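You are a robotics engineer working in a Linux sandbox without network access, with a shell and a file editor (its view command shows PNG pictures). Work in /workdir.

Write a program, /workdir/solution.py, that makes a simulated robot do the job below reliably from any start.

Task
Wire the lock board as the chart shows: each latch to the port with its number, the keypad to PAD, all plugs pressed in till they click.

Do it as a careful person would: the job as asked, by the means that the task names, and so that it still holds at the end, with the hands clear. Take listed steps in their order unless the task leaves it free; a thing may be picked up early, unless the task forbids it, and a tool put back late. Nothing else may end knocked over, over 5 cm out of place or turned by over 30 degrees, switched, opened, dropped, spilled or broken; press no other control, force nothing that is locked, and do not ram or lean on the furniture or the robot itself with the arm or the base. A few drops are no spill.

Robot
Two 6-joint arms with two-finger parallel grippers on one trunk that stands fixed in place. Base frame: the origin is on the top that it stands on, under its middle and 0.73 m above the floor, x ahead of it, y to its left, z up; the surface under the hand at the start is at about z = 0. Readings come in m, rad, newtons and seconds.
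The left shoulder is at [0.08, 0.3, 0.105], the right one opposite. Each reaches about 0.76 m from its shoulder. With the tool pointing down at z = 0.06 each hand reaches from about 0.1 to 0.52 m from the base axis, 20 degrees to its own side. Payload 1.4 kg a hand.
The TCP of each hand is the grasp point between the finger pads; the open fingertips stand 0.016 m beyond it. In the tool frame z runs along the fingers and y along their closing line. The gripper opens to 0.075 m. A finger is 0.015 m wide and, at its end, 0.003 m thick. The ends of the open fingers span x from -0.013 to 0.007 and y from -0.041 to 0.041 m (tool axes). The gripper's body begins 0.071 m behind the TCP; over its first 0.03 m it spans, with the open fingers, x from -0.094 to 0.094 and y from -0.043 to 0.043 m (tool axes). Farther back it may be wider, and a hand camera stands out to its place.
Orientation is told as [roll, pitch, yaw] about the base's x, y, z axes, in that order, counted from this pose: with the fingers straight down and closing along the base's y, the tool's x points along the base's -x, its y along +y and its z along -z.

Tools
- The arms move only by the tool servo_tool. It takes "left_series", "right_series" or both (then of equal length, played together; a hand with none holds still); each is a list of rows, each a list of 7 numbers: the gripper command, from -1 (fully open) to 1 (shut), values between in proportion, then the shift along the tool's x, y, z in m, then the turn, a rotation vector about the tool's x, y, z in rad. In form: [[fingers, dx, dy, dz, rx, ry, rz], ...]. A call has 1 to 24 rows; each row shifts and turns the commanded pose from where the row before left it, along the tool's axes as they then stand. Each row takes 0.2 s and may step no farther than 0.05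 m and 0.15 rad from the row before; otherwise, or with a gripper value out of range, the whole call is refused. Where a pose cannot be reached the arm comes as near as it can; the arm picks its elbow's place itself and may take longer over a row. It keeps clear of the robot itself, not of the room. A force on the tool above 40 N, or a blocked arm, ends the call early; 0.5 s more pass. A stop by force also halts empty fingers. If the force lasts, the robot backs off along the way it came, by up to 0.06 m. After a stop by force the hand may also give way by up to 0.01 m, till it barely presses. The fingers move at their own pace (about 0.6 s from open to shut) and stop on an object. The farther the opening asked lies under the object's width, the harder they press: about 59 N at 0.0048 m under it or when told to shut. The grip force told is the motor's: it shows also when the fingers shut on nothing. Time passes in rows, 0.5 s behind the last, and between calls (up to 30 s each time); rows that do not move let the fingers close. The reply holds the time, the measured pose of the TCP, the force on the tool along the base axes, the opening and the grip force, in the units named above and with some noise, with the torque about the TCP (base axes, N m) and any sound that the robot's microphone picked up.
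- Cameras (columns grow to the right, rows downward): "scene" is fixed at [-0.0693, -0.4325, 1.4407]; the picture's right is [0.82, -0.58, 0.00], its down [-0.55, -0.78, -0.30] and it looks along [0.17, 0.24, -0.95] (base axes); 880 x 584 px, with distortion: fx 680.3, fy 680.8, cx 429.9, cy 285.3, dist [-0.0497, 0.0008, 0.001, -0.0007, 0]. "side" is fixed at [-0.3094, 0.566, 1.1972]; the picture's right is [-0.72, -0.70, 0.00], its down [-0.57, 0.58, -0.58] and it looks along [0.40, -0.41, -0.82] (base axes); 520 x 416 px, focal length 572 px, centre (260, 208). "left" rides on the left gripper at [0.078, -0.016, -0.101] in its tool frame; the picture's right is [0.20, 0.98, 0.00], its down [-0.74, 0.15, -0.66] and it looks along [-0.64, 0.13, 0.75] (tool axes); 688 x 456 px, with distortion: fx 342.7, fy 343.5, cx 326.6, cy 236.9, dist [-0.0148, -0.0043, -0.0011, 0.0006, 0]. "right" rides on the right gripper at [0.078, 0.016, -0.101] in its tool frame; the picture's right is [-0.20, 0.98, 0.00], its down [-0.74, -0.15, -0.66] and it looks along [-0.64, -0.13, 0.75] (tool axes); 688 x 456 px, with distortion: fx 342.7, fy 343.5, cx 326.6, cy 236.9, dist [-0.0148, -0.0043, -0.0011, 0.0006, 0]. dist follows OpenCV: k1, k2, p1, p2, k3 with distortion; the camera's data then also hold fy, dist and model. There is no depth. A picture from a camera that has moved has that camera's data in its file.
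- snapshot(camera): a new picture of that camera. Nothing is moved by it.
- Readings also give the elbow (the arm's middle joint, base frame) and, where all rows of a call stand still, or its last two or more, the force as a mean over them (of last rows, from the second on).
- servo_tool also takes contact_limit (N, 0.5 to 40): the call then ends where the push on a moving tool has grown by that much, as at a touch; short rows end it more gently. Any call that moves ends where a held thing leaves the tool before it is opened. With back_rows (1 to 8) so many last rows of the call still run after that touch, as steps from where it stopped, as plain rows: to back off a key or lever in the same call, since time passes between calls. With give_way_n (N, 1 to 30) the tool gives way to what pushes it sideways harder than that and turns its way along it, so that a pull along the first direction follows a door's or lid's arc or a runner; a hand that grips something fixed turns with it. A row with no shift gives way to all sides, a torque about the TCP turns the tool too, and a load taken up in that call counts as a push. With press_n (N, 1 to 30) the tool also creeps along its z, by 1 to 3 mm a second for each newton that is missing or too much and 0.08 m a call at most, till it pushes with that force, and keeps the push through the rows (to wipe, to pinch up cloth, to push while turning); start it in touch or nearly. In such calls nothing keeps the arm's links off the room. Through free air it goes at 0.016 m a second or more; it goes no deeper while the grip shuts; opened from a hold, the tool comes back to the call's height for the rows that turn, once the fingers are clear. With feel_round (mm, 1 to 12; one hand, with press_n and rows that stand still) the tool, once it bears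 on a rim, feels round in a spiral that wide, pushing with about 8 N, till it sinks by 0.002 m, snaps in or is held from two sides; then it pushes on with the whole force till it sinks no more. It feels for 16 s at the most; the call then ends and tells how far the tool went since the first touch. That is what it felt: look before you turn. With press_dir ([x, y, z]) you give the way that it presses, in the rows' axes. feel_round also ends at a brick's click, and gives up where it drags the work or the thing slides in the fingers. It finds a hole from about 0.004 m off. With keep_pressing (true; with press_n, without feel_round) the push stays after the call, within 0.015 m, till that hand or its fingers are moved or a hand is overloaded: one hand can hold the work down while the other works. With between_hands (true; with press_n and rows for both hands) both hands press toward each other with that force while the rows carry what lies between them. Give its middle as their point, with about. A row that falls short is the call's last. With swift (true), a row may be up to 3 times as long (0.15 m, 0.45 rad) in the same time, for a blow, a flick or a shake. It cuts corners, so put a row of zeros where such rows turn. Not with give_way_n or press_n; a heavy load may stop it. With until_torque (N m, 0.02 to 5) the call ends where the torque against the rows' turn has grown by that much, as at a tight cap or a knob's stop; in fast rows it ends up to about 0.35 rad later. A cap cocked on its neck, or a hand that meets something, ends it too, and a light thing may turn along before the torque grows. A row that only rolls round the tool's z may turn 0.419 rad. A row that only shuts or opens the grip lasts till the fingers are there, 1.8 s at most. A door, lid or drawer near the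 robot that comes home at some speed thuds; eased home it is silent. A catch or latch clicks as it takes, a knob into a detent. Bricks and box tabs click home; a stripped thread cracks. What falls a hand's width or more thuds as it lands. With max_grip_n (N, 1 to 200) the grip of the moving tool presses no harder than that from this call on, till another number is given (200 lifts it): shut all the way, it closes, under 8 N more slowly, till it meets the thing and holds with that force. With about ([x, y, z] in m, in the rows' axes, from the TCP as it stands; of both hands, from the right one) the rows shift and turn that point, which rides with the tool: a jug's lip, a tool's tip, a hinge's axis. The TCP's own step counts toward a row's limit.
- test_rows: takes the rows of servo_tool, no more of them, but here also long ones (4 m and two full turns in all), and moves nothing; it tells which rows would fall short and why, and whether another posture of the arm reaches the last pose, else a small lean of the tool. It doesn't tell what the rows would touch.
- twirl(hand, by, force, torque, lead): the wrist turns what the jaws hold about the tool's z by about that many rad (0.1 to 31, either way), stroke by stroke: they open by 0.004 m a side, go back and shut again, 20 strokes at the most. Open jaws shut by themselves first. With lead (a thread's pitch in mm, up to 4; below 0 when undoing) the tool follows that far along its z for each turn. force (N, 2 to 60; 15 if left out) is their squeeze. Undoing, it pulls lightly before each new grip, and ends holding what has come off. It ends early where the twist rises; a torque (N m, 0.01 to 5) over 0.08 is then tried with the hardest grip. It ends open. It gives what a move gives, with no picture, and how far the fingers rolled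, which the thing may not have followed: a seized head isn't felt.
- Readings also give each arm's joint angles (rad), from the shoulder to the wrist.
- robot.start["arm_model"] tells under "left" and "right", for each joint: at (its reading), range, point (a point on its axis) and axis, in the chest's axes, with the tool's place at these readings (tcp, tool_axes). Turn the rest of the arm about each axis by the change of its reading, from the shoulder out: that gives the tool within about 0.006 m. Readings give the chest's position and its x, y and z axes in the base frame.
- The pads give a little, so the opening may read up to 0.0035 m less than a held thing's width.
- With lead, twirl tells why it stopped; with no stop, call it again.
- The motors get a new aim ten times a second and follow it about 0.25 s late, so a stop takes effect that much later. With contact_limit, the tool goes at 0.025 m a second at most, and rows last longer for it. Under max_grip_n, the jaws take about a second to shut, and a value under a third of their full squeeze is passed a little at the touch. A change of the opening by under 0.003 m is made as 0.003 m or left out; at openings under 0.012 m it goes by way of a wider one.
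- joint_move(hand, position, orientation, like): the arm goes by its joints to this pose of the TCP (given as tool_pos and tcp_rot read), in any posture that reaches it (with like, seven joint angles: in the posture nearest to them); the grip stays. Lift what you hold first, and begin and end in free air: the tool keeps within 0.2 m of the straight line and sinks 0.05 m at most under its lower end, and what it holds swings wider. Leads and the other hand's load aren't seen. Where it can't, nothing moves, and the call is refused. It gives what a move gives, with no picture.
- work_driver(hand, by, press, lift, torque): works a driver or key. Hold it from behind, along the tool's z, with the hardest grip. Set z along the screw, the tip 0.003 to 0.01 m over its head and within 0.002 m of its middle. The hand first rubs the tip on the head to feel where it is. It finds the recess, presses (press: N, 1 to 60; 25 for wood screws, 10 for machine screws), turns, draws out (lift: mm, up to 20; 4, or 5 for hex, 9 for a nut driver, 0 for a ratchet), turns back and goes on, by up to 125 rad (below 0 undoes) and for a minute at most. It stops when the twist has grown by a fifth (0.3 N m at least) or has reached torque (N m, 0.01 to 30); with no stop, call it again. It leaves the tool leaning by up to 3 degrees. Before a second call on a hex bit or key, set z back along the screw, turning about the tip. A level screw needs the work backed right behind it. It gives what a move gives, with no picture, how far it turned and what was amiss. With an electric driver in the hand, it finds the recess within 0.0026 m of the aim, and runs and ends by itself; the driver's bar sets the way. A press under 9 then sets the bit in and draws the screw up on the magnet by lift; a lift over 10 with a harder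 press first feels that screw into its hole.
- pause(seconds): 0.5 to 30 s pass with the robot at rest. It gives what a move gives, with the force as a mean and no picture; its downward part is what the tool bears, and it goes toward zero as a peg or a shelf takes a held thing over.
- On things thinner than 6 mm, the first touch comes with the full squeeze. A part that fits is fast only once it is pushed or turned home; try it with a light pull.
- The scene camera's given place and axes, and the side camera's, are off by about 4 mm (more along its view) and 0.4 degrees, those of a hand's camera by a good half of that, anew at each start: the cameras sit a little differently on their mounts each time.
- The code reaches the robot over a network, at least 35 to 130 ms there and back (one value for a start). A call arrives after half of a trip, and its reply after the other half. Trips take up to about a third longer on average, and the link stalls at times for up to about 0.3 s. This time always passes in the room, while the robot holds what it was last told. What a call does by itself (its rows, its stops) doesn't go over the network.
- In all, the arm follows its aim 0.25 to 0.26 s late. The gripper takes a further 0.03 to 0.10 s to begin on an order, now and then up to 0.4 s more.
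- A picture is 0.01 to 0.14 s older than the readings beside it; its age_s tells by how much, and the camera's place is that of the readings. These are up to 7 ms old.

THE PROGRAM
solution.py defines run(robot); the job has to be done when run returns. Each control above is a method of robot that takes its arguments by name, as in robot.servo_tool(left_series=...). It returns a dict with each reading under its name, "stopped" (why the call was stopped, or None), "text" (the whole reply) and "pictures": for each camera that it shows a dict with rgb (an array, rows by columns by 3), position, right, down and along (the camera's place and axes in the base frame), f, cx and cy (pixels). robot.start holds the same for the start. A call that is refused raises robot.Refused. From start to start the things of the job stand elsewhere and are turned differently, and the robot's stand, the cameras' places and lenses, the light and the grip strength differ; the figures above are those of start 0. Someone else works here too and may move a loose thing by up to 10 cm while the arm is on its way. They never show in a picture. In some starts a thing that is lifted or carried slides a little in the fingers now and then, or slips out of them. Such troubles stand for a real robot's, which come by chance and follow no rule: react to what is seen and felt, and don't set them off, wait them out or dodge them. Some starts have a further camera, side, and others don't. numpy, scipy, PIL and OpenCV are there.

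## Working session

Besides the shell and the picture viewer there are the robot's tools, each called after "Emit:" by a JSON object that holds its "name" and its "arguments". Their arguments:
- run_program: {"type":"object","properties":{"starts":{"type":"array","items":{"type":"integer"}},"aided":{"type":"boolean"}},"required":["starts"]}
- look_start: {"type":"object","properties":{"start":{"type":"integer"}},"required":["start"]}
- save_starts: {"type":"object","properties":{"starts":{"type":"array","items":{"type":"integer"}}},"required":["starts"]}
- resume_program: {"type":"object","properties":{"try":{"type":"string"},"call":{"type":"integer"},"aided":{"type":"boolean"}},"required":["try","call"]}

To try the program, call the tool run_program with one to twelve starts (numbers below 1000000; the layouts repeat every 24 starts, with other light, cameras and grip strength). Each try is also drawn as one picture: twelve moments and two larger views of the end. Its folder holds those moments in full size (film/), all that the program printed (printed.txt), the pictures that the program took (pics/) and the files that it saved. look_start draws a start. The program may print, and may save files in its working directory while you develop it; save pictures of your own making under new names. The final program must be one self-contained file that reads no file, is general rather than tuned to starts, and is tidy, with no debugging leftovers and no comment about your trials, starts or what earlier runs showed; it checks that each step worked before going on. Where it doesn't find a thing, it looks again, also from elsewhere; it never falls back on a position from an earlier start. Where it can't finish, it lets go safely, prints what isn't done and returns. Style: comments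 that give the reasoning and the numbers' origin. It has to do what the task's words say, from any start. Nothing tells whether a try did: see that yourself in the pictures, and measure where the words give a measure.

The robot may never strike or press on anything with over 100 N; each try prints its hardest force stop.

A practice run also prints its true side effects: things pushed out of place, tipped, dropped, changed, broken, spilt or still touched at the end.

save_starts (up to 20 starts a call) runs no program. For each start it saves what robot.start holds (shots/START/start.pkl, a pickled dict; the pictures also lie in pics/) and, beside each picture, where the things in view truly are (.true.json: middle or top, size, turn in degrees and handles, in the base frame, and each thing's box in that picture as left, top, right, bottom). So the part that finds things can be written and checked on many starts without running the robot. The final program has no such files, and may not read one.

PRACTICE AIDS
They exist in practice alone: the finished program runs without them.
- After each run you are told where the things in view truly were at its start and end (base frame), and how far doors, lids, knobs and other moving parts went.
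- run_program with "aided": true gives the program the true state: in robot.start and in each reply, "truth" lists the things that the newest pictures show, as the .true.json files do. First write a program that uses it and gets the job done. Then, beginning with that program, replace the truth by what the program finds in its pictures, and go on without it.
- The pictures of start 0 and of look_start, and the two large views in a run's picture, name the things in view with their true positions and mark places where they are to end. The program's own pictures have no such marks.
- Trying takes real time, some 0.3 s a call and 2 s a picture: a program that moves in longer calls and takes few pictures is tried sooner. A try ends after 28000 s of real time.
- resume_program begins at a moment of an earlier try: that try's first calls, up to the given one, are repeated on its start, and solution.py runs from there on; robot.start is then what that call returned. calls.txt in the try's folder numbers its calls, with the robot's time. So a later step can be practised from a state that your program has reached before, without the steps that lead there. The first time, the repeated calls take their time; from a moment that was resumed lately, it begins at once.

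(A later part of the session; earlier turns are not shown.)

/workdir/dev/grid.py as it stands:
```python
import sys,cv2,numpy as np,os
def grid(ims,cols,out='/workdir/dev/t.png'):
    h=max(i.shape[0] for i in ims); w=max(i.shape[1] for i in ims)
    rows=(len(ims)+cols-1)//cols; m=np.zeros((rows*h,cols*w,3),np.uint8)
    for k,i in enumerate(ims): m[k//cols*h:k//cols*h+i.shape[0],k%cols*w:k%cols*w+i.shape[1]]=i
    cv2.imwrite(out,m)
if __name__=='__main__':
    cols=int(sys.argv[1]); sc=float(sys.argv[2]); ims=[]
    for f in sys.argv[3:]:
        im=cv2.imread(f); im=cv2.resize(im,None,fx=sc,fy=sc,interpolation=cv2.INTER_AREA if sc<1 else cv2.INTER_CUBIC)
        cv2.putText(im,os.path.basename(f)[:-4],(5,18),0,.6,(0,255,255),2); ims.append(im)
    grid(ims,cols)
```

```bash
cd /workdir; cat src/30_plug.py src/35_fingers.py
```

```text
# ---------------------------------------------------------------------------
# Plugs in pictures
# ---------------------------------------------------------------------------
# A pose is a pair (axes, place). A plug's own axes: z toward its nose, y across its wider side,
# origin in the middle of its body.

CORNERS = np.array([[a, b, c] for a in (-1, 1) for b in (-1, 1) for c in (-1, 1)], float)


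def ring(radius, z):
    a = np.arange(12) * np.pi / 6
    return np.c_[radius * np.cos(a), radius * np.sin(a), np.full(12, z)]


class PlugShape:
    """Body, strain relief, the cord's first bit and the nose as convex parts; sizes in mm."""

    def __init__(self, half, rounding, sleeve, nose):
        self.half, rounding, sleeve, nose = (np.array(v) / 1000 for v in (half, rounding, sleeve, nose))
        end = self.half[2]
        self.tip = end + nose[2]
        bulges = [b / norm(b) for b in (CORNERS[1:] + 1)]
        self.body = np.vstack([CORNERS * (self.half - rounding * (1 - b)) for b in bulges])
        self.sleeve = np.vstack([ring(sleeve[0], -end), ring(sleeve[1], -end - sleeve[3])])
        self.cord = np.vstack([ring(sleeve[2], -end - sleeve[3]), ring(sleeve[2], -end - sleeve[3] - 0.005)])
        self.nose = CORNERS * [nose[0], nose[1], nose[2] / 2] + [0, 0, end + nose[2] / 2]


SHAPE = {"red": PlugShape((7.0, 7.4, 13.0), 1.7, (4.3, 2.5, 1.75, 9.4), (2.4, 2.4, 9)),
         "blue": PlugShape((7.0, 7.4, 13.0), 1.7, (4.3, 2.5, 1.75, 9.4), (4, 6, 12))}


def lying(x, y, yaw, z):
    """Pose of a plug that lies flat with its nose toward the heading `yaw`."""
    nose = heading(yaw)
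    return np.array([UP, np.cross(nose, UP), nose]).T, np.array([x, y, z])


def placed(points, pose):
    return points @ pose[0].T + pose[1]


def outline_of(view, points, pose):
    return hull(view.project(placed(points, pose)))


def outline_points(view, shape, pose):
    """The plug's own points that draw its coloured outline, one a pixel, and their normals."""
    parts = shape.body, shape.sleeve, shape.cord
    pixels = [view.project(placed(part, pose)) for part in parts]
    order = [cv2.convexHull(p.astype(np.float32), returnPoints=False)[:, 0] for p in pixels]
    nose = outline_of(view, shape.nose, pose)
    points, normals = [], []
    for k, part in enumerate(parts):
        corners = pixels[k][order[k]]
        edge = np.roll(corners, -1, 0) - corners
        length = np.linalg.norm(edge, axis=1) + 1e-9
        s = np.arange(0, min(length.sum(), 400))
        i = np.searchsorted(np.cumsum(length), s)
        share = ((s - np.cumsum(length)[i]) / length[i] + 1)[:, None]
        at, normal = corners[i] + share * edge[i], np.c_[edge[i, 1], -edge[i, 0]] / length[i, None]
        keep = np.min([outside(pixels[j][order[j]], at + 1.5 * normal) for j in range(3) if j != k], 0) > 0.4
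        keep &= np.min([outside(pixels[j][order[j]], at) for j in range(3) if j != k], 0) > 0.4
        # Near the nose its face may or may not show, and the cord goes on beyond its first bit.
        point = part[order[k]][i] * (1 - share) + part[np.roll(order[k], -1)][i] * share
        keep &= point[:, 2] > shape.cord[:, 2].min() + 1e-4
        if pose[0][:, 2] @ (view.t - pose[1]) > shape.half[2]:
            keep &= outside(nose, at) > 1.5
        points.append(point[keep])
        normals.append(normal[keep])
    return np.vstack(points), np.vstack(normals)


def colour_edges(view, kind, pixels, normals, reach):
    """How far along the normals the colour ends, within `reach`, and where it clearly does."""
    steps = np.arange(-reach - 2.5, reach + 2.6, 0.5)
    at = (pixels[:, None] + normals[:, None] * steps[:, None]).astype(np.float32)
    rgb = cv2.remap(view.balanced(), at, None, cv2.INTER_LINEAR, borderMode=cv2.BORDER_REPLICATE)
    smooth = (rgb[:, :-2] + rgb[:, 1:-1] + rgb[:, 2:]) / 3
    inner, outer = smooth[:, :-8], smooth[:, 8:]
    share = colour_share(inner, kind)
    ends = (colour_share(outer, kind) < 0.2) & ((share > 0.3) | (share > 0.08) & (outer.sum(2) > 2 * inner.sum(2)))
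    level = np.log(rgb + 8)
    steep = np.linalg.norm(level[:, 3:-7] - level[:, 7:-3], axis=2) * ends
    n, i = np.arange(len(pixels)), steep.argmax(1)
    inner, outer = inner[n, i], outer[n, i]
    # The area under the blurred step tells where a sharp one would stand; blur mixes light,
    # which is the grey level to the power 2.2.
    contrast = inner ** 2.2 - outer ** 2.2
    across = rgb[n[:, None], i[:, None] + np.arange(1, 10)] ** 2.2 - outer[:, None] ** 2.2
    area = np.clip((across * contrast[:, None]).sum(2) / ((contrast ** 2).sum(1)[:, None] + 1), -0.2, 1.2).sum(1)
    offset = steps[i + 1] - 0.25 + 0.5 * area
    return offset, (steep[n, i] > 0.12) & (np.linalg.norm(inner - outer, axis=1) > 10) & (np.abs(offset) < reach + 0.5)


def plug_edges(view, kind, pose, reach):
    """Outline points, the pixels where they are seen and their normals; and how many were sought."""
    points, normals = outline_points(view, SHAPE[kind], pose)
    pixels = view.project(placed(points, pose))
    free = view.free_at(pixels) & view.free_at(pixels - 2 * normals)
    if not free.any():
        return points[:0], pixels[:0], normals[:0], 0
    points, pixels, normals = points[free], pixels[free], normals[free]
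    offset, found = colour_edges(view, kind, pixels, normals, reach)
    return points[found], (pixels + normals * offset[:, None])[found], normals[found], len(points)


def fit_plug(views, kind, pose_of, x0, spread, reaches, start=None, also=lambda pose: []):
    """Fit pose_of(x) to the plug's outline in the views; `also` adds misfits in units of their noise.

    Also gives the share of the outline that agrees.
    """
    x = np.array(x0 if start is None else start, float)
    for reach in reaches:
        seen = [plug_edges(view, kind, pose_of(x), reach) for view in views]
        if sum(len(s[0]) for s in seen) < 12:
            return x, 0.0

        def off_edges(x):
            pose = pose_of(x)
            return np.concatenate([((view.project(placed(points, pose)) - pixels) * normals).sum(1)
                                   for view, (points, pixels, normals, _) in zip(views, seen)])

        # Neighbouring points err alike, so each counts as a third of a measurement in noise.
        scale = 0.3 * reach
        x = robust_fit(lambda x: np.r_[off_edges(x), np.multiply(also(pose_of(x)), 3 * scale)],
                       x0, np.divide(spread, 3), scale, x, 3)
    return x, np.exp(-0.5 * (off_edges(x) / 0.7) ** 2).sum() / sum(s[3] for s in seen)


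def cover(view, kind, axes, places):
    """For many poses at once: coloured less uncoloured area under the plug, in square pixels."""
    half, mask = SHAPE[kind].half, view.colour(kind)
    to_camera = np.einsum("nij,ni->nj", axes, view.t - places)
    far = np.linalg.norm(to_camera, axis=1, keepdims=True)
    to_camera /= far
    grid = np.array([[1, a, b] for a in (-0.75, -0.25, 0.25, 0.75) for b in (-0.75, -0.25, 0.25, 0.75)])
    points, areas = [], []
    for k in range(3):                          # the three faces that are turned to the camera
        points.append(np.roll(grid, k, 1) * half * np.where(np.arange(3) == k, np.sign(to_camera), 1)[:, None])
        areas.append(np.abs(to_camera[:, k:k + 1]) * np.full(16, half.prod() / half[k] / 4))
    # Strain relief and cord count double, the nose against the colour: they tell the ends apart.
    z = np.array([-16, -19, -22, -26, -30, 17, 20]) / 1000
    area = 2 * np.array([22, 19, 16, 13, 13, -8, -8]) * 1e-6
    end_on = np.abs(to_camera[:, 2:])
    side_on = np.sqrt(1 - end_on ** 2)
    points.append(np.broadcast_to(z[:, None] * UP, (len(axes), len(z), 3)))
    areas.append(area * side_on * ((np.abs(z) - half[2]) * side_on > half[0] * end_on))
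    world = np.concatenate(points, 1) @ axes.transpose(0, 2, 1) + places[:, None]
    return (view.sample(mask, world) * np.hstack(areas)).sum(1) * (view.f / far[:, 0]) ** 2


def held_pose(x):
    """Pose in the tool frame from place (x, y, z) and the nose's angle toward the camera's side."""
    return rot_y(x[3]), np.asarray(x[:3], float)


def fit_held(view, kind, guess, reach):
    """The plug between the pads, within `reach` (m, m, rad) of the guess; the view is in tool axes."""
    grid = np.array([guess + [a * reach[0], 0, b * reach[1], c * reach[2]] for a in np.linspace(-1, 1, 11)
                     for b in np.linspace(-1, 1, 11) for c in np.linspace(-1, 1, 13)])
    score = cover(view, kind, Rotation.from_euler("y", grid[:, 3]).as_matrix(), grid[:, :3])
    angles = grid[:13, 3]
    fits = []
    for k in np.argsort(-score.reshape(-1, 13).max(0))[:3]:
        start = grid[k::13][score[k::13].argmax()]
        fits.append(fit_plug([view], kind, held_pose, guess * [1, 0, 1, 1], [reach[0], 0.0006, reach[1], reach[2]],
                             (4, 2.5, 1.5), start))
    return max(fits, key=lambda fit: fit[1])


def attitudes():
    """Axes for every way a plug may stand, nose down first; its body is all but square."""
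    return np.array([rot_z(2 * np.pi * k / n) @ rot_y(np.pi - np.radians(tilt)) @ rot_z(np.radians(roll))
                     for tilt, n in ((0, 1), (18, 6), (36, 12), (54, 16), (72, 20), (90, 24), (112, 16))
                     for k in range(n) for roll in (0, 30, 60)])


ATTITUDES = attitudes()
FLAT = np.array([lying(0, 0, yaw, 0)[0] for yaw in np.arange(32) * np.pi / 16])


class Plug:
    """A plug as seen: its pose, the share of its outline that agreed, and from how far."""

    def __init__(self, kind, pose, quality, far):
        self.kind, self.axes, self.place, self.quality, self.far = kind, pose[0], pose[1], quality, far
        self.pose, self.nose = pose, pose[0][:, 2]
        self.flat = abs(self.nose[2]) < 0.15


def refine_plug(views, kind, pose, flat=False):
    """The plug near a guessed pose. One that lies flat can only turn about the vertical."""
    ray = pose[1] - views[-1].t
    far = norm(ray)
    frame = np.linalg.svd(ray[None])[2].T

    def pose_of(x):
        return rot(x[3:]) @ pose[0], pose[1] + frame @ x[:3]

    lean = 0.03 if flat else 0.7
    x, quality = fit_plug(views, kind, pose_of, np.zeros(6), [0.1 * far, 0.02, 0.02, lean, lean, 0.7], (4, 2.5, 1.5))
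    # A plug that is largely hidden fits too easily.
    shown = views[-1].shows(placed(SHAPE[kind].body, pose_of(x))).mean()
    return Plug(kind, pose_of(x), quality * min(1.0, shown / 0.7), far)


def plug_at(view, kind, place):
    """The plug that best explains the coloured patch round the line of sight to `place`."""
    shifts = np.array([[a, b] for a in (-1, 0, 1) for b in (-1, 0, 1)]) @ view.R[:, :2].T * 0.003
    best = None
    for axes in (FLAT, ATTITUDES):
        score = cover(view, kind, np.repeat(axes, 9, 0), place + np.tile(shifts, (len(axes), 1))).reshape(-1, 9)
        left = score.max(1)
        for _ in range(1 if axes is FLAT else 4):
            k = left.argmax()
            plug = refine_plug([view], kind, (axes[k], place + shifts[score[k].argmax()]), axes is FLAT)
            # Lying flat is by far the likeliest, so another attitude must fit clearly better.
            if best is None or plug.quality > best.quality + 0.05 * best.flat:
                best = plug
            left[axes[:, :, 2] @ axes[k, :, 2] > 0.93] = -np.inf
        if best.quality > 0.82:
            break
    return best


def plugs_in(view, kind, wanted=lambda place: True, level=0.012):
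    """The plugs in a picture, sought where the colour is as thick as one at about that level."""
    depth = cv2.distanceTransform((view.colour(kind) > 0.2).astype(np.uint8), cv2.DIST_L2, 5)
    rows, cols = np.nonzero((depth >= cv2.dilate(depth, np.ones((7, 7)))) & (depth > 2.5))
    tried, found = [], []
    for k in np.argsort(-depth[rows, cols]):
        ray = view.rays([cols[k], rows[k]])[0]
        far = (level - view.t[2]) / min(ray[2], -1e-6)
        place = view.t + far * ray
        # A body is 5 to 10 mm from its middle to its outline, a cord 2 mm.
        if (ray[2] > -0.3 or not 0.0045 < depth[rows[k], cols[k]] * far / view.f < 0.015 or not wanted(place)
                or any(norm(place - other) < 0.012 for other in tried)):
            continue
        tried.append(place)
        plug = plug_at(view, kind, place)
        if plug.quality > 0.4:
            found.append(plug)
    found.sort(key=lambda plug: -plug.quality)
    return [plug for k, plug in enumerate(found) if all(norm(plug.place - o.place) > 0.012 for o in found[:k])]
# ---------------------------------------------------------------------------
# The fingers in the hand's own picture
# ---------------------------------------------------------------------------

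# A finger's cross-sections (z, x from, x to, y from, y to; y from its pad), fitted to its outline.
FINGER = np.array([[14.2, -5.5, 6.4, 0.0, 2.9],
                   [-12.9, -29.4, 6.7, 0.8, 7.5],
                   [-61.8, -62.4, 7.0, 4.3, 27.8]]) / 1000


def finger_parts(opening):
    return [np.array([[x, s * (opening / 2 + y), z]
                      for z, *xs, y0, y1 in FINGER[k:k + 2] for x in xs for y in (y0, y1)])
            for s in (1, -1) for k in (0, 1)]


def camera_mount(hand):
    """The hand camera's nominal axes and place in the tool frame, from the robot's data."""
    s = SIDE[hand]
    along = np.array([-0.6428, 0.1332 * s, 0.7544])
    right = np.array([0.2029 * s, 0.9792, 0.0])
    along /= norm(along)
    right -= along * (right @ along)
    right /= norm(right)
    return np.array([right, np.cross(along, right), along]).T, np.array([0.0782, -0.0162 * s, -0.1013])


def finger_outlines(view, mount, opening):
    return [hull(view.project(part, mount)) for part in finger_parts(opening)]


def measure_mount(view, mount, opening):
    """The camera's true place on the hand, from the dark fingers' outline; None if unclear."""
    grey = cv2.GaussianBlur(view.rgb.astype(np.float32).max(2), (0, 0), 0.6)
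    R, place = mount
    for reach in (14, 5, 2):
        outlines = finger_outlines(view, (R, place), opening)
        points, normals = (np.vstack(a) for a in zip(*(along_outline(o, 2.0, 1.0) for o in outlines)))
        # The model is good for the fingers' front halves, which lie above the picture's lower third.
        keep = (np.min([outside(o, points + normals) for o in outlines], 0) > 0.5) & (points[:, 1] < 290)
        steps = np.arange(-reach - 3, reach + 3.1, 0.5)
        edges = []
        for point, normal, v in zip(points[keep], normals[keep], profiles(grey, points[keep], normals[keep], steps)):
            rise = np.where(v[:-4] < 85, np.log(v[4:] + 5) - np.log(v[:-4] + 5), 0)
            i = rise[3:-4].argmax() + 5
            if v[i + 5] > 1.6 * v[i - 5] + 10:
                dark = 1 - np.clip((v[i - 4:i + 5] - v[i - 5]) / (v[i + 5] - v[i - 5]), 0, 1)
                edges.append(point + normal * (steps[i - 4] - 0.25 + 0.5 * dark.sum()))
        if len(edges) < 100:
            return None

        def misfit(place):
            return np.min([outside(o, np.array(edges)) for o in finger_outlines(view, (R, place), opening)], 0)

        place = robust_fit(misfit, mount[1], [0.003] * 3, 0.25 * reach, place)
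    return place if np.median(np.abs(misfit(place))) < 0.6 else None
```

```bash
cd /workdir; cat src/40_arm.py dev/env.py dev/join.py dev/x_common.py
```

```text
# ---------------------------------------------------------------------------
# An arm that learns where it truly is
# ---------------------------------------------------------------------------

# How far each joint trails its command while it moves, from the joints' readings (rad).
FRICTION = np.array([0.0045, 0.012, 0.0, 0.007, 0.010, 0.008, 0.008])
# The unknowns between readings and truth, with their spread: six joint offsets, the give of
# shoulder and elbow with reach, the plate's place, and a small rest (shift, turn) that holds
# only near the pose where it was seen.
ERROR_SPREAD = np.array([0.03, 0.02, 0.02, 0.04, 0.04, 0.05, 0.03, 0.03, 0.012, 0.012, 0.001,
                         0.001, 0.001, 0.001, 0.005, 0.005, 0.005])
LOCAL = slice(11, 17)
FULL_OPENING = 0.075


class Arm:
    def __init__(self, robot, hand):
        self.robot, self.hand = robot, hand
        self.mount = camera_mount(hand)
        self.error, self.cov = np.zeros(len(ERROR_SPREAD)), np.diag(ERROR_SPREAD ** 2)
        self.grip = -1.0
        self.q = None
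        self.sounds = ""
        self.read(robot.start)
        self.lead = np.zeros(7)                 # command less reading, per joint
        self.command = forward(hand, self.q)[:2]

    # -- where the hand is

    def read(self, reply):
        h = self.hand
        R = Rotation.from_euler("xyz", reply[h + "_tcp_rot"]).as_matrix() @ TOOL_DOWN
        # The pose is read more finely than the joints.
        q = inverse(h, np.array(reply[h + "_tool_pos"]), R)
        coarse = np.array(reply[h + "_joint angles"])
        q = q if q is not None and np.abs(q - coarse).max() < 0.02 else coarse
        if self.q is not None:
            kept = np.ones(len(self.error))
            kept[LOCAL] = np.exp(-norm(q - self.q) / 0.6)
            self.error *= kept
            self.cov = self.cov * np.outer(kept, kept) + np.diag((1 - kept ** 2) * ERROR_SPREAD ** 2)
        self.q = q
        self.opening = reply[h + "_grip_width"]
        self.force = np.array(reply[h + "_ft_force"])
        self.reply = reply
        return reply

    def true_pose(self, q, error):
        _, _, (shoulder, elbow, _, wrist) = forward(self.hand, q)
        offset = np.insert(error[:6], 2, 0.0)
        offset[1] += error[6] * (norm((wrist - shoulder)[:2]) - 0.3)
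        offset[3] += error[7] * (norm((wrist - elbow)[:2]) - 0.25)
        p, R, _ = forward(self.hand, q + offset)
        return p + error[8:11] + error[11:14], rot(error[14:17]) @ R

    @property
    def pose(self):
        return self.true_pose(self.q, self.error)

    def joints_for(self, p, R):
        """The readings at which the tool truly has this pose."""
        aim_p, aim_R = np.array(p, float), R
        for _ in range(3):
            q = inverse(self.hand, aim_p, aim_R)
            if q is None:
                return None
            got_p, got_R = self.true_pose(q, self.error)
            aim_p, aim_R = aim_p + p - got_p, R @ got_R.T @ aim_R
        return inverse(self.hand, aim_p, aim_R)

    def camera_pose(self, error=None):
        p, R = self.true_pose(self.q, self.error if error is None else error)
        return R @ self.mount[0], p + R @ self.mount[1]

    def filtered(self, misfit, noise, loose):
        """The error and its covariance after a measurement; misfits beyond `loose` fade out."""
        x, prior = self.error.copy(), np.linalg.inv(self.cov)
        for scale in (8 * loose, 4 * loose, 2 * loose, loose, loose):
            e, J = misfit(x), slope(misfit, x, 1e-4)
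            w = 1 / (noise ** 2 * (1 + (e / scale) ** 2) ** 2)
            information = prior + J.T @ (J * w[:, None])
            x -= np.linalg.solve(information, J.T @ (w * e) + prior @ (x - self.error))
        return x, np.linalg.inv(information)

    def look(self):
        view = View(self.robot.snapshot(camera=self.hand)["pictures"][self.hand])
        view.R, view.t = self.camera_pose()
        for polygon in finger_outlines(view, self.mount, self.opening):
            cv2.fillConvexPoly(view.free, np.round(polygon).astype(np.int32), 0.0)
        view.free[355:] = 0                     # the gripper's rails fill the picture's foot
        return view

    def sight_plate(self, view, plate):
        """Correct the arm's error by the plate's landmarks; gives how many of them agree."""
        def centre(error):
            p, R = self.true_pose(self.q, error)
            return p + R[:, 2] * max(p[2], 0.0)

        J = slope(centre, self.error, 1e-4)
        doubt = 1000 * np.sqrt(np.trace(J @ self.cov @ J.T))
        error, cov, agree = self.error, self.cov, 0
        if doubt > 8:
            seen, _ = search_plate([view], plate.origin, (0.07, 0.07), plate.yaw + np.radians(np.arange(-10, 11, 2)))
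            points, pixels = seen.marks_in(view, 9.0)
            points = plate.point(*seen.local(points).T)
        else:
            points, pixels = plate.marks_in(view, 3 * doubt + 3)
        for final in (False, True):
            if len(points) < 3:
                agree = 0
                break

            def misfit(x):
                return (view.project(points, self.camera_pose(x)) - pixels).ravel()

            error, cov = self.filtered(misfit, 0.3, 1.5)
            agree = int((np.linalg.norm(misfit(error).reshape(-1, 2), axis=1) < 1.2).sum())
            if not final:
                view.R, view.t = self.camera_pose(error)
                points, pixels = plate.marks_in(view, 2.4)
        if agree >= (3 if doubt <= 8 else 7):
            self.error, self.cov = error, cov
        else:
            agree = 0
        view.R, view.t = self.camera_pose()
        return agree

    # -- moving

    def open_to(self, width):
        self.grip = 1 - 2 * width / FULL_OPENING

    def send(self, poses, **options):
        """One servo call through commanded poses."""
        rows = []
        for p, R in poses:
            last_p, last_R = self.command
            rows.append([float(v) for v in (self.grip, *last_R.T @ (p - last_p), *rot_vector(last_R.T @ R))])
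            self.command = p, R
        reply = self.read(self.robot.servo_tool(**{self.hand + "_series": rows}, **options))
        return reply

    def wait(self, rows=1, **options):
        return self.send([self.command] * rows, **options)

    def through(self, joints, **options):
        """Follow joint waypoints, each joint led by its friction so that it arrives."""
        poses, last, (last_p, last_R) = [], self.q, self.command
        for q in joints:
            moving = np.abs(q - last) > 0.0012
            self.lead = np.where(moving, np.sign(q - last) * FRICTION, self.lead)
            last = np.where(moving, q, last)
            p, R, _ = forward(self.hand, np.clip(q + self.lead, Q_LOW + 0.002, Q_HIGH - 0.002))
            turn = rot_vector(R @ last_R.T)
            n = int(max(norm(p - last_p) / 0.048, norm(turn) / 0.145)) + 1
            poses += [(last_p + (p - last_p) * k / n, rot(turn * k / n) @ last_R) for k in range(1, n + 1)]
            last_p, last_R = p, R
        for i in range(0, len(poses), 24):
            if self.send(poses[i:i + 24], **options)["stopped"]:
                self.command, self.lead = forward(self.hand, self.q)[:2], np.zeros(7)
                return False
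        return True

    def path(self, poses, step=0.03):
        """Joint waypoints along straight lines from the present pose through `poses`."""
        joints, (last_p, last_R) = [], self.pose
        for p, R in poses:
            turn = rot_vector(R @ last_R.T)
            n = int(max(norm(p - last_p) / step, norm(turn) / 0.125)) + 1
            joints += [self.joints_for(last_p + (p - last_p) * k / n, rot(turn * k / n) @ last_R)
                       for k in range(1, n + 1)]
            last_p, last_R = p, R
        return joints

    def move(self, *poses, step=0.03, **options):
        return self.through(self.path(poses, step), **options)

    def settle(self, p, R, tolerance=0.0008, point=np.zeros(3), tries=4):
        """Nudge the joints until the tool's `point` is within the tolerance of its aim."""
        aim = self.joints_for(p, R)
        for _ in range(tries):
            got_p, got_R = self.pose
            if norm((p + R @ point - got_p - got_R @ point) * [1, 1, 0.6]) < tolerance:
                return True
            short = aim - self.q
            lead = inverse(self.hand, *self.command) - self.q
            # A joint that already pulls the right way needs only more of it; one that has gone
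            # too far must first be led through its dead band.
            lead = np.sign(short) * np.clip(np.sign(short) * lead, 0.8 * FRICTION, 2.5 * FRICTION)
            self.lead = np.where(np.abs(short) > 0.0012, lead, 0.5 * self.lead)
            self.send([forward(self.hand, aim + self.lead)[:2]])
        return False

    def jump(self, q):
        """Go by the joints; this also makes the commanded pose known again."""
        p, R, _ = forward(self.hand, q)
        angles = Rotation.from_matrix(R @ TOOL_DOWN).as_euler("xyz")
        self.read(self.robot.joint_move(hand=self.hand, position=p.tolist(), orientation=angles.tolist(),
                                        like=q.tolist()))
        self.command, self.lead = (p, R), np.zeros(7)


import glob,json,pickle,time,sys
for _f in sorted(glob.glob('/workdir/src/[0-8]*.py')): exec(compile(open(_f).read(),_f,'exec'))
np.set_printoptions(precision=4,suppress=True,linewidth=200)
from grid import grid
def load(s): return pickle.load(open(f'/workdir/shots/{s}/start.pkl','rb'))
def loadview(f):
    c=json.load(open(f[:-4]+'.json')); c['rgb']=cv2.imread(f)[:,:,::-1].copy(); return View(c)
def drawplug(view,kind,pose,im,k=1,o=(0,0)):
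    s=SHAPE[kind]
    for P,col in((s.body,(0,255,0)),(s.sleeve,(255,255,0)),(s.nose,(0,255,255))):
        cv2.polylines(im,[(((outline_of(view,P,pose)-o+.5)*k-.5)*8).astype(np.int32)],True,col,1,cv2.LINE_AA,3)
def loadkept(f):
    d=pickle.load(open(f,'rb')); v=View.__new__(View)
    v.rgb,v.K,v.dist,v.R,v.t=d['rgb'],d['K'],d['dist'],d['R'],d['t']; v.free=d['free'].astype(np.float32); v.f=v.K[0,0]; v.cues={}; v.extra=d['extra']
    return v
def logshow(rgb):
    g=np.log(rgb[...,::-1].astype(np.float32)+4)-np.log(4); return np.clip(g/np.log(55)*255,0,255).astype(np.uint8)
D=np.degrees; Rd=np.radians
def scatter(x,y,title='',lim=None,size=(420,300),cols=None):
    im=np.full((size[1],size[0],3),255,np.uint8)
    x0,x1,y0,y1=lim or (min(x),max(x),min(y),max(y))
    P=lambda a,b:(int((a-x0)/(x1-x0)*size[0]),int((y1-b)/(y1-y0)*size[1]))
    st=lambda r:10**np.floor(np.log10(r/2.01))/2*(1 if r/10**np.floor(np.log10(r/2.01))<8 else 2)
    for a in np.arange(np.ceil(x0/st(x1-x0)),x1/st(x1-x0))*st(x1-x0): cv2.line(im,P(a,y0),P(a,y1),(150,)*3 if abs(a)<1e-9 else (225,)*3); cv2.putText(im,f'{a:g}',(P(a,0)[0]+1,size[1]-3),0,.35,(0,0,0))
    for b in np.arange(np.ceil(y0/st(y1-y0)),y1/st(y1-y0))*st(y1-y0): cv2.line(im,P(x0,b),P(x1,b),(150,)*3 if abs(b)<1e-9 else (225,)*3); cv2.putText(im,f'{b:g}',(2,P(0,b)[1]-2),0,.35,(0,0,0))
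    for i,(a,b) in enumerate(zip(x,y)): cv2.circle(im,P(a,b),2,cols[i] if cols else (200,0,0),-1)
    cv2.putText(im,title,(40,15),0,.5,(0,0,200)); cv2.rectangle(im,(0,0),(size[0]-1,size[1]-1),(0,0,0)); return im
import glob,sys
files=sorted(glob.glob('/workdir/src/[0-8]*.py'))+sys.argv[1:]
text="\n\n\n".join(open(f).read().strip("\n") for f in files)+"\n"
compile(text,'solution.py','exec')
open('/workdir/solution.py','w').write(text)
print(len(text.splitlines()),'lines')
import pickle, time
np.set_printoptions(precision=4, suppress=True, linewidth=200)
D = np.degrees
Rd = np.radians
_n = [0]

def keep(view, name, extra=None):
    _n[0] += 1
    pickle.dump((view, extra), open(f"v{_n[0]:02d}_{name}.pkl", "wb")) if False else None
    pickle.dump(dict(rgb=view.rgb, K=view.K, dist=view.dist, R=view.R, t=view.t, free=view.free.astype(np.uint8), extra=extra), open(f"v{_n[0]:02d}_{name}.pkl", "wb"))

def tell(arm, name):
    p, R = arm.pose
    print(f"[{name}] t={arm.reply['time_s']} p={p*1000} facing={D(facing_of(R)):.1f} z={R[:,2]} F={arm.force} open={arm.opening} grip={arm.reply[arm.hand+'_grasp_force']} stop={arm.reply['stopped']}")
    extra = [k for k in arm.reply if not (k.startswith('left_') or k.startswith('right_') or k.startswith('chest') or k in ('time_s','stopped','text','pictures','truth') or 'joints allow' in k)]
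    for k in extra: print("     EXTRA", k, arm.reply[k])

def save_state(name, **kw):
    out = {}
    for k, a in kw.items():
        if isinstance(a, Arm):
            out[k] = {f: v for f, v in a.__dict__.items() if f != 'robot'}
        else:
            out[k] = a
    pickle.dump(out, open(name + ".pkl", "wb"))

def load_arm(robot, d):
    a = Arm.__new__(Arm); a.__dict__.update(d); a.robot = robot
    return a

def held_pose(x):
    """x: (across x, along z, angle toward the camera) in the tool frame"""
    R = rot_y(x[2])
    return R, np.array([x[0], x[3] if len(x) > 3 else 0.0, x[1]])

def hand_view(arm, view):
    import copy
    v = copy.copy(view); v.R, v.t = arm.mount
    return v

def fit_held(arm, view, kind, guess, spread=(0.004, 0.004, 0.3, 0.001)):
    v = hand_view(arm, view)
    mask = signed_mask(v, kind)
    cands = [np.array([guess[0] + a, guess[1] + b, guess[2] + c, 0]) for a in np.arange(-0.008, 0.0081, 0.002) for b in np.arange(-0.008, 0.0081, 0.002) for c in np.arange(-0.6, 0.61, 0.15)]
    best = max(cands, key=lambda g: overlap(v, kind, mask, held_pose(g)))
    x, q = fit_plug(v, kind, held_pose, np.r_[best[:3], 0], spread, (5, 3, 2))
    im = cv2.resize(view.rgb[110:300, 240:430, ::-1], None, fx=3, fy=3, interpolation=cv2.INTER_CUBIC)
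    s = SHAPE[kind]
    for P, col in ((s.body, (0, 255, 0)), (s.sleeve, (255, 255, 0)), (s.nose, (0, 255, 255))):
        cv2.polylines(im, [(((outline_of(v, P, held_pose(x)) - (240, 110) + .5) * 3 - .5) * 8).astype(np.int32)], True, col, 1, cv2.LINE_AA, 3)
    _n[0] += 1
    cv2.imwrite(f"held{_n[0]:02d}.png", im)
    print(f"  held x={x[0]*1000:.1f} z={x[1]*1000:.1f} y={x[3]*1000:.1f} angle={D(x[2]):.1f} quality={q:.2f}")
    return x

def truth_near(reply, p, name="plug", r=0.04):
    t = reply.get("truth") or []
    t = t["things"] if isinstance(t, dict) else t
    return [{k: v for k, v in x.items() if k in ("name", "centre", "yaw", "tilt", "foot_top_z")} for x in t if name in x["name"] and norm(np.array(x["centre"]) - p) < r]
```

View /workdir/start0/pics/000_scene.png

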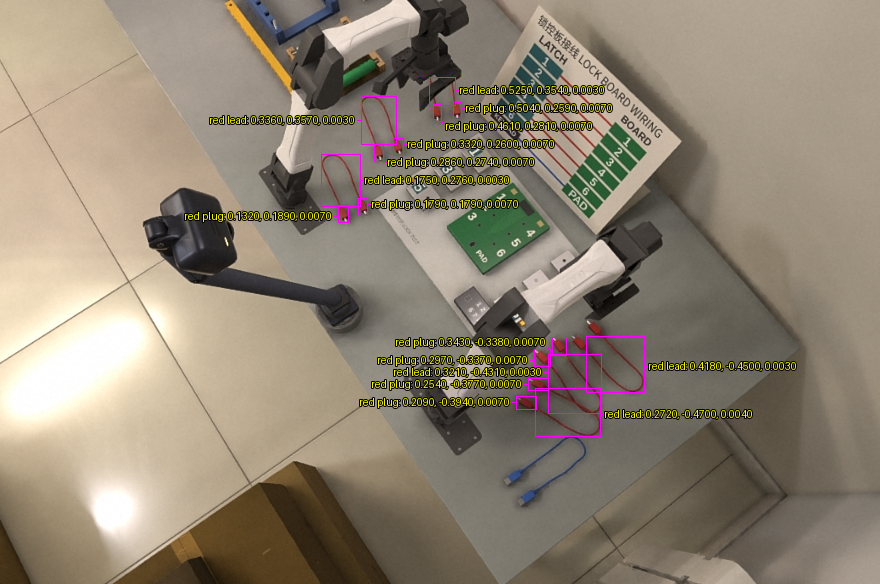

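```bash
cd /workdir; cat dev/x10.py; cat dev/x8.py; cat dev/x7.py | head -120; ls runs; ls shots/1 shots/1/pics
```

```text
def run(robot):
    plate, sc = search_plate([View(p) for k, p in robot.start["pictures"].items() if k in ("scene", "side")], (0.4, 0.1), (0.1, 0.25), [0.0])
    h = "left"; arm = Arm(robot, h)
    m = measure_mount(View(robot.start["pictures"][h]), camera_mount(h), arm.opening)
    arm.mount = arm.mount[0], m
    arm.move((plate.point(-80, 60, 90), tool_axes(Rd(170), 0)))
    print(arm.sight_plate(arm.look(), plate))
    arm.grip = 1.0
    log = []; rng = np.random.default_rng(1)
    for (x, y, f, t) in ((-70, 50, 170, -15), (-150, 100, -120, -10), (-20, 100, 130, -30)):
        R = tool_axes(Rd(f), Rd(t)); z = 0 if y < 70 else -15
        arm.move((plate.point(x, y, 50), R))
        print(arm.sight_plate(arm.look(), plate))
        arm.move((plate.point(x, y, z + 24), R))
        for zz in (18, 15, 12, 9):
            arm.move((plate.point(x, y, z + zz), R)); print(zz + z, (plate.local(arm.pose[0] + arm.pose[1] @ [0, 0, 0.0142])).round(1), arm.force)
        q = arm.q.copy(); tip = np.array([0, 0, 0.014])
        def at(x):
            p, R, _ = forward(h, x); return p + R @ tip
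        J = slope(at, q, 1e-4)
        K = np.array([80, 80, 1e9, 80, 20, 20, 20.])
        for k in range(9):
            F = np.array([0, 0, -[5, 10, 15, 20, 20, 15, 20, 10, 20][k]]) + (rng.normal(0, 2.5, 3) * [1, 1, 0] if k > 3 else 0)
            r = arm.send([forward(h, q + J.T @ F / K)[:2]] * 3)
            log.append((h, q, inverse(h, *arm.command), arm.q.copy(), arm.force.copy(), np.array(r[h + "_wrist_torque"]), r["time_s"]))
            print(F.round(1), arm.force, ((at(arm.q) - at(q)) * 1000).round(1), ((arm.q - q) * 1000).round(), r["stopped"])
        arm.move((plate.point(x, y, 50), R))
    pickle.dump(log, open("log.pkl", "wb"))
def run(robot):
    st = pickle.load(open("/workdir/runs/012_start20/s4.pkl", "rb"))
    arm = load_arm(robot, st["arm"]); plate = Plate(*st["plate"][0][:2], st["plate"][1]); arm.error[10] -= 0.002
    g = np.array([-0.0047, 0.0172, Rd(16), 0])
    Rp, c = held_pose(g)
    tip = c + Rp[:, 2] * 0.021
    hole = plate.point(*LATCH[3])
    def rep(name, look=False):
        p, Rt = arm.pose
        tr = truth_near(robot.snapshot(camera="left"), p + Rt @ c + [0.013, 0, 0], r=0.02) if look else []
        txt = [l for l in arm.reply["text"].splitlines() if not l.startswith(("right", "chest", "left_", "time_s", "left joints"))]
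        print(f"{name:14s} t={arm.reply['time_s']} tip", ((p + Rt @ tip - hole) * 1000).round(1), "F", arm.force, [(t['centre'], t['tilt']) for t in tr], txt)
    def over(dx, dy, da, db=0):
        R = rot_y(Rd(db)) @ tool_axes(Rd(-115), -g[2] + Rd(da))
        arm.jump(arm.q)
        p, Rt = arm.pose
        arm.move((p + [0, 0, 0.012], Rt), (hole + [dx / 1000, dy / 1000, 0.006] - R @ tip, R))
        arm.move((hole + [dx / 1000, dy / 1000, 0.003] - R @ tip, R))
        v = arm.look(); arm.sight_plate(v, plate)
        arm.settle(hole + [dx / 1000, dy / 1000, 0.003] - R @ tip, R, point=tip, tries=2, tolerance=0.0012)
        print("---", dx, dy, da, db); rep("over")
        return (arm.pose[1].T @ -UP).tolist()

    def pull():
        arm.jump(arm.q); rep("rest")
        for k in range(10):
            p, R = arm.command
            arm.send([(p + [0, 0, 0.005], R)] * 3); rep("pull")
            if (arm.pose[0] + arm.pose[1] @ tip - hole)[2] > 0: return True
        return False
    for da, db in ((4, 0), (-4.5, 0), (8, 0), (-8, 0)):
        d = over(0, 0, da, db)
        arm.wait(8, press_n=20, press_dir=d); rep("press 20", True)
        if "heard" not in arm.reply:
            arm.wait(8, press_n=26, press_dir=d); rep("press 26", True)
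        for k in range(4):
            if "heard" in arm.reply: break
            row = [1, 0, 0, 0, 0, float(np.sign(da) * Rd(0.5)), 0]
            d = (arm.pose[1].T @ -UP).tolist()
            arm.read(robot.servo_tool(left_series=[row] * 4, press_n=20, press_dir=d, about=tip.tolist())); rep("rock", True)
        if not pull(): break
def run(robot):
    arm = Arm(robot, "left")
    arm.jump(inverse("left", np.array([0.38, 0.1, 0.08]), tool_axes(Rd(-150), Rd(-15))))
    J = [0, 1, 3, 4, 5, 6]
    f = lambda v: ' '.join(f'{a:6.1f}' for a in v)
    last = [arm.q.copy(), inverse("left", *arm.command)]
    def rep(name):
        c = inverse("left", *arm.command)
        print(f"{name:8s} dc", f((c - last[1])[J] * 1000), "| mv", f((arm.q - last[0])[J] * 1000), "| rest", f((c - arm.q)[J] * 1000), "| dp", f((forward("left", arm.q)[0] - forward("left", last[0])[0]) * 1000))
        last[:] = arm.q.copy(), c
    for k in range(4):
        arm.read(robot.pause(seconds=0.5)); rep("pause")
    for k in range(5):
        arm.wait(1); rep("wait")
    for j in (3, 4, 0):
        for d in (4, 4, 4, 4, 4, -4, -4, -4, -4, -4, -4, -4):
            c = inverse("left", *arm.command); c[j] += d / 1000
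            arm.send([forward("left", c)[:2]]); rep(f"j{j}")
        arm.read(robot.pause(seconds=0.5)); rep("pause")
002_start1
004_start2
005_start7
006_start20
007_start20
008_start20
009_start20
010_start20
011_start20
012_start20
013_start20
014_start20
015_start20
016_start20
017_start20
018_start20
019_start13
019_start18
019_start3
019_start9
020_start3
020_start9
shots/1:
pics
start.pkl

shots/1/pics:
000_left.json
000_left.png
000_left.true.json
000_right.json
000_right.png
000_right.true.json
000_scene.json
000_scene.png
000_scene.true.json
000_side.json
000_side.png
000_side.true.json
```

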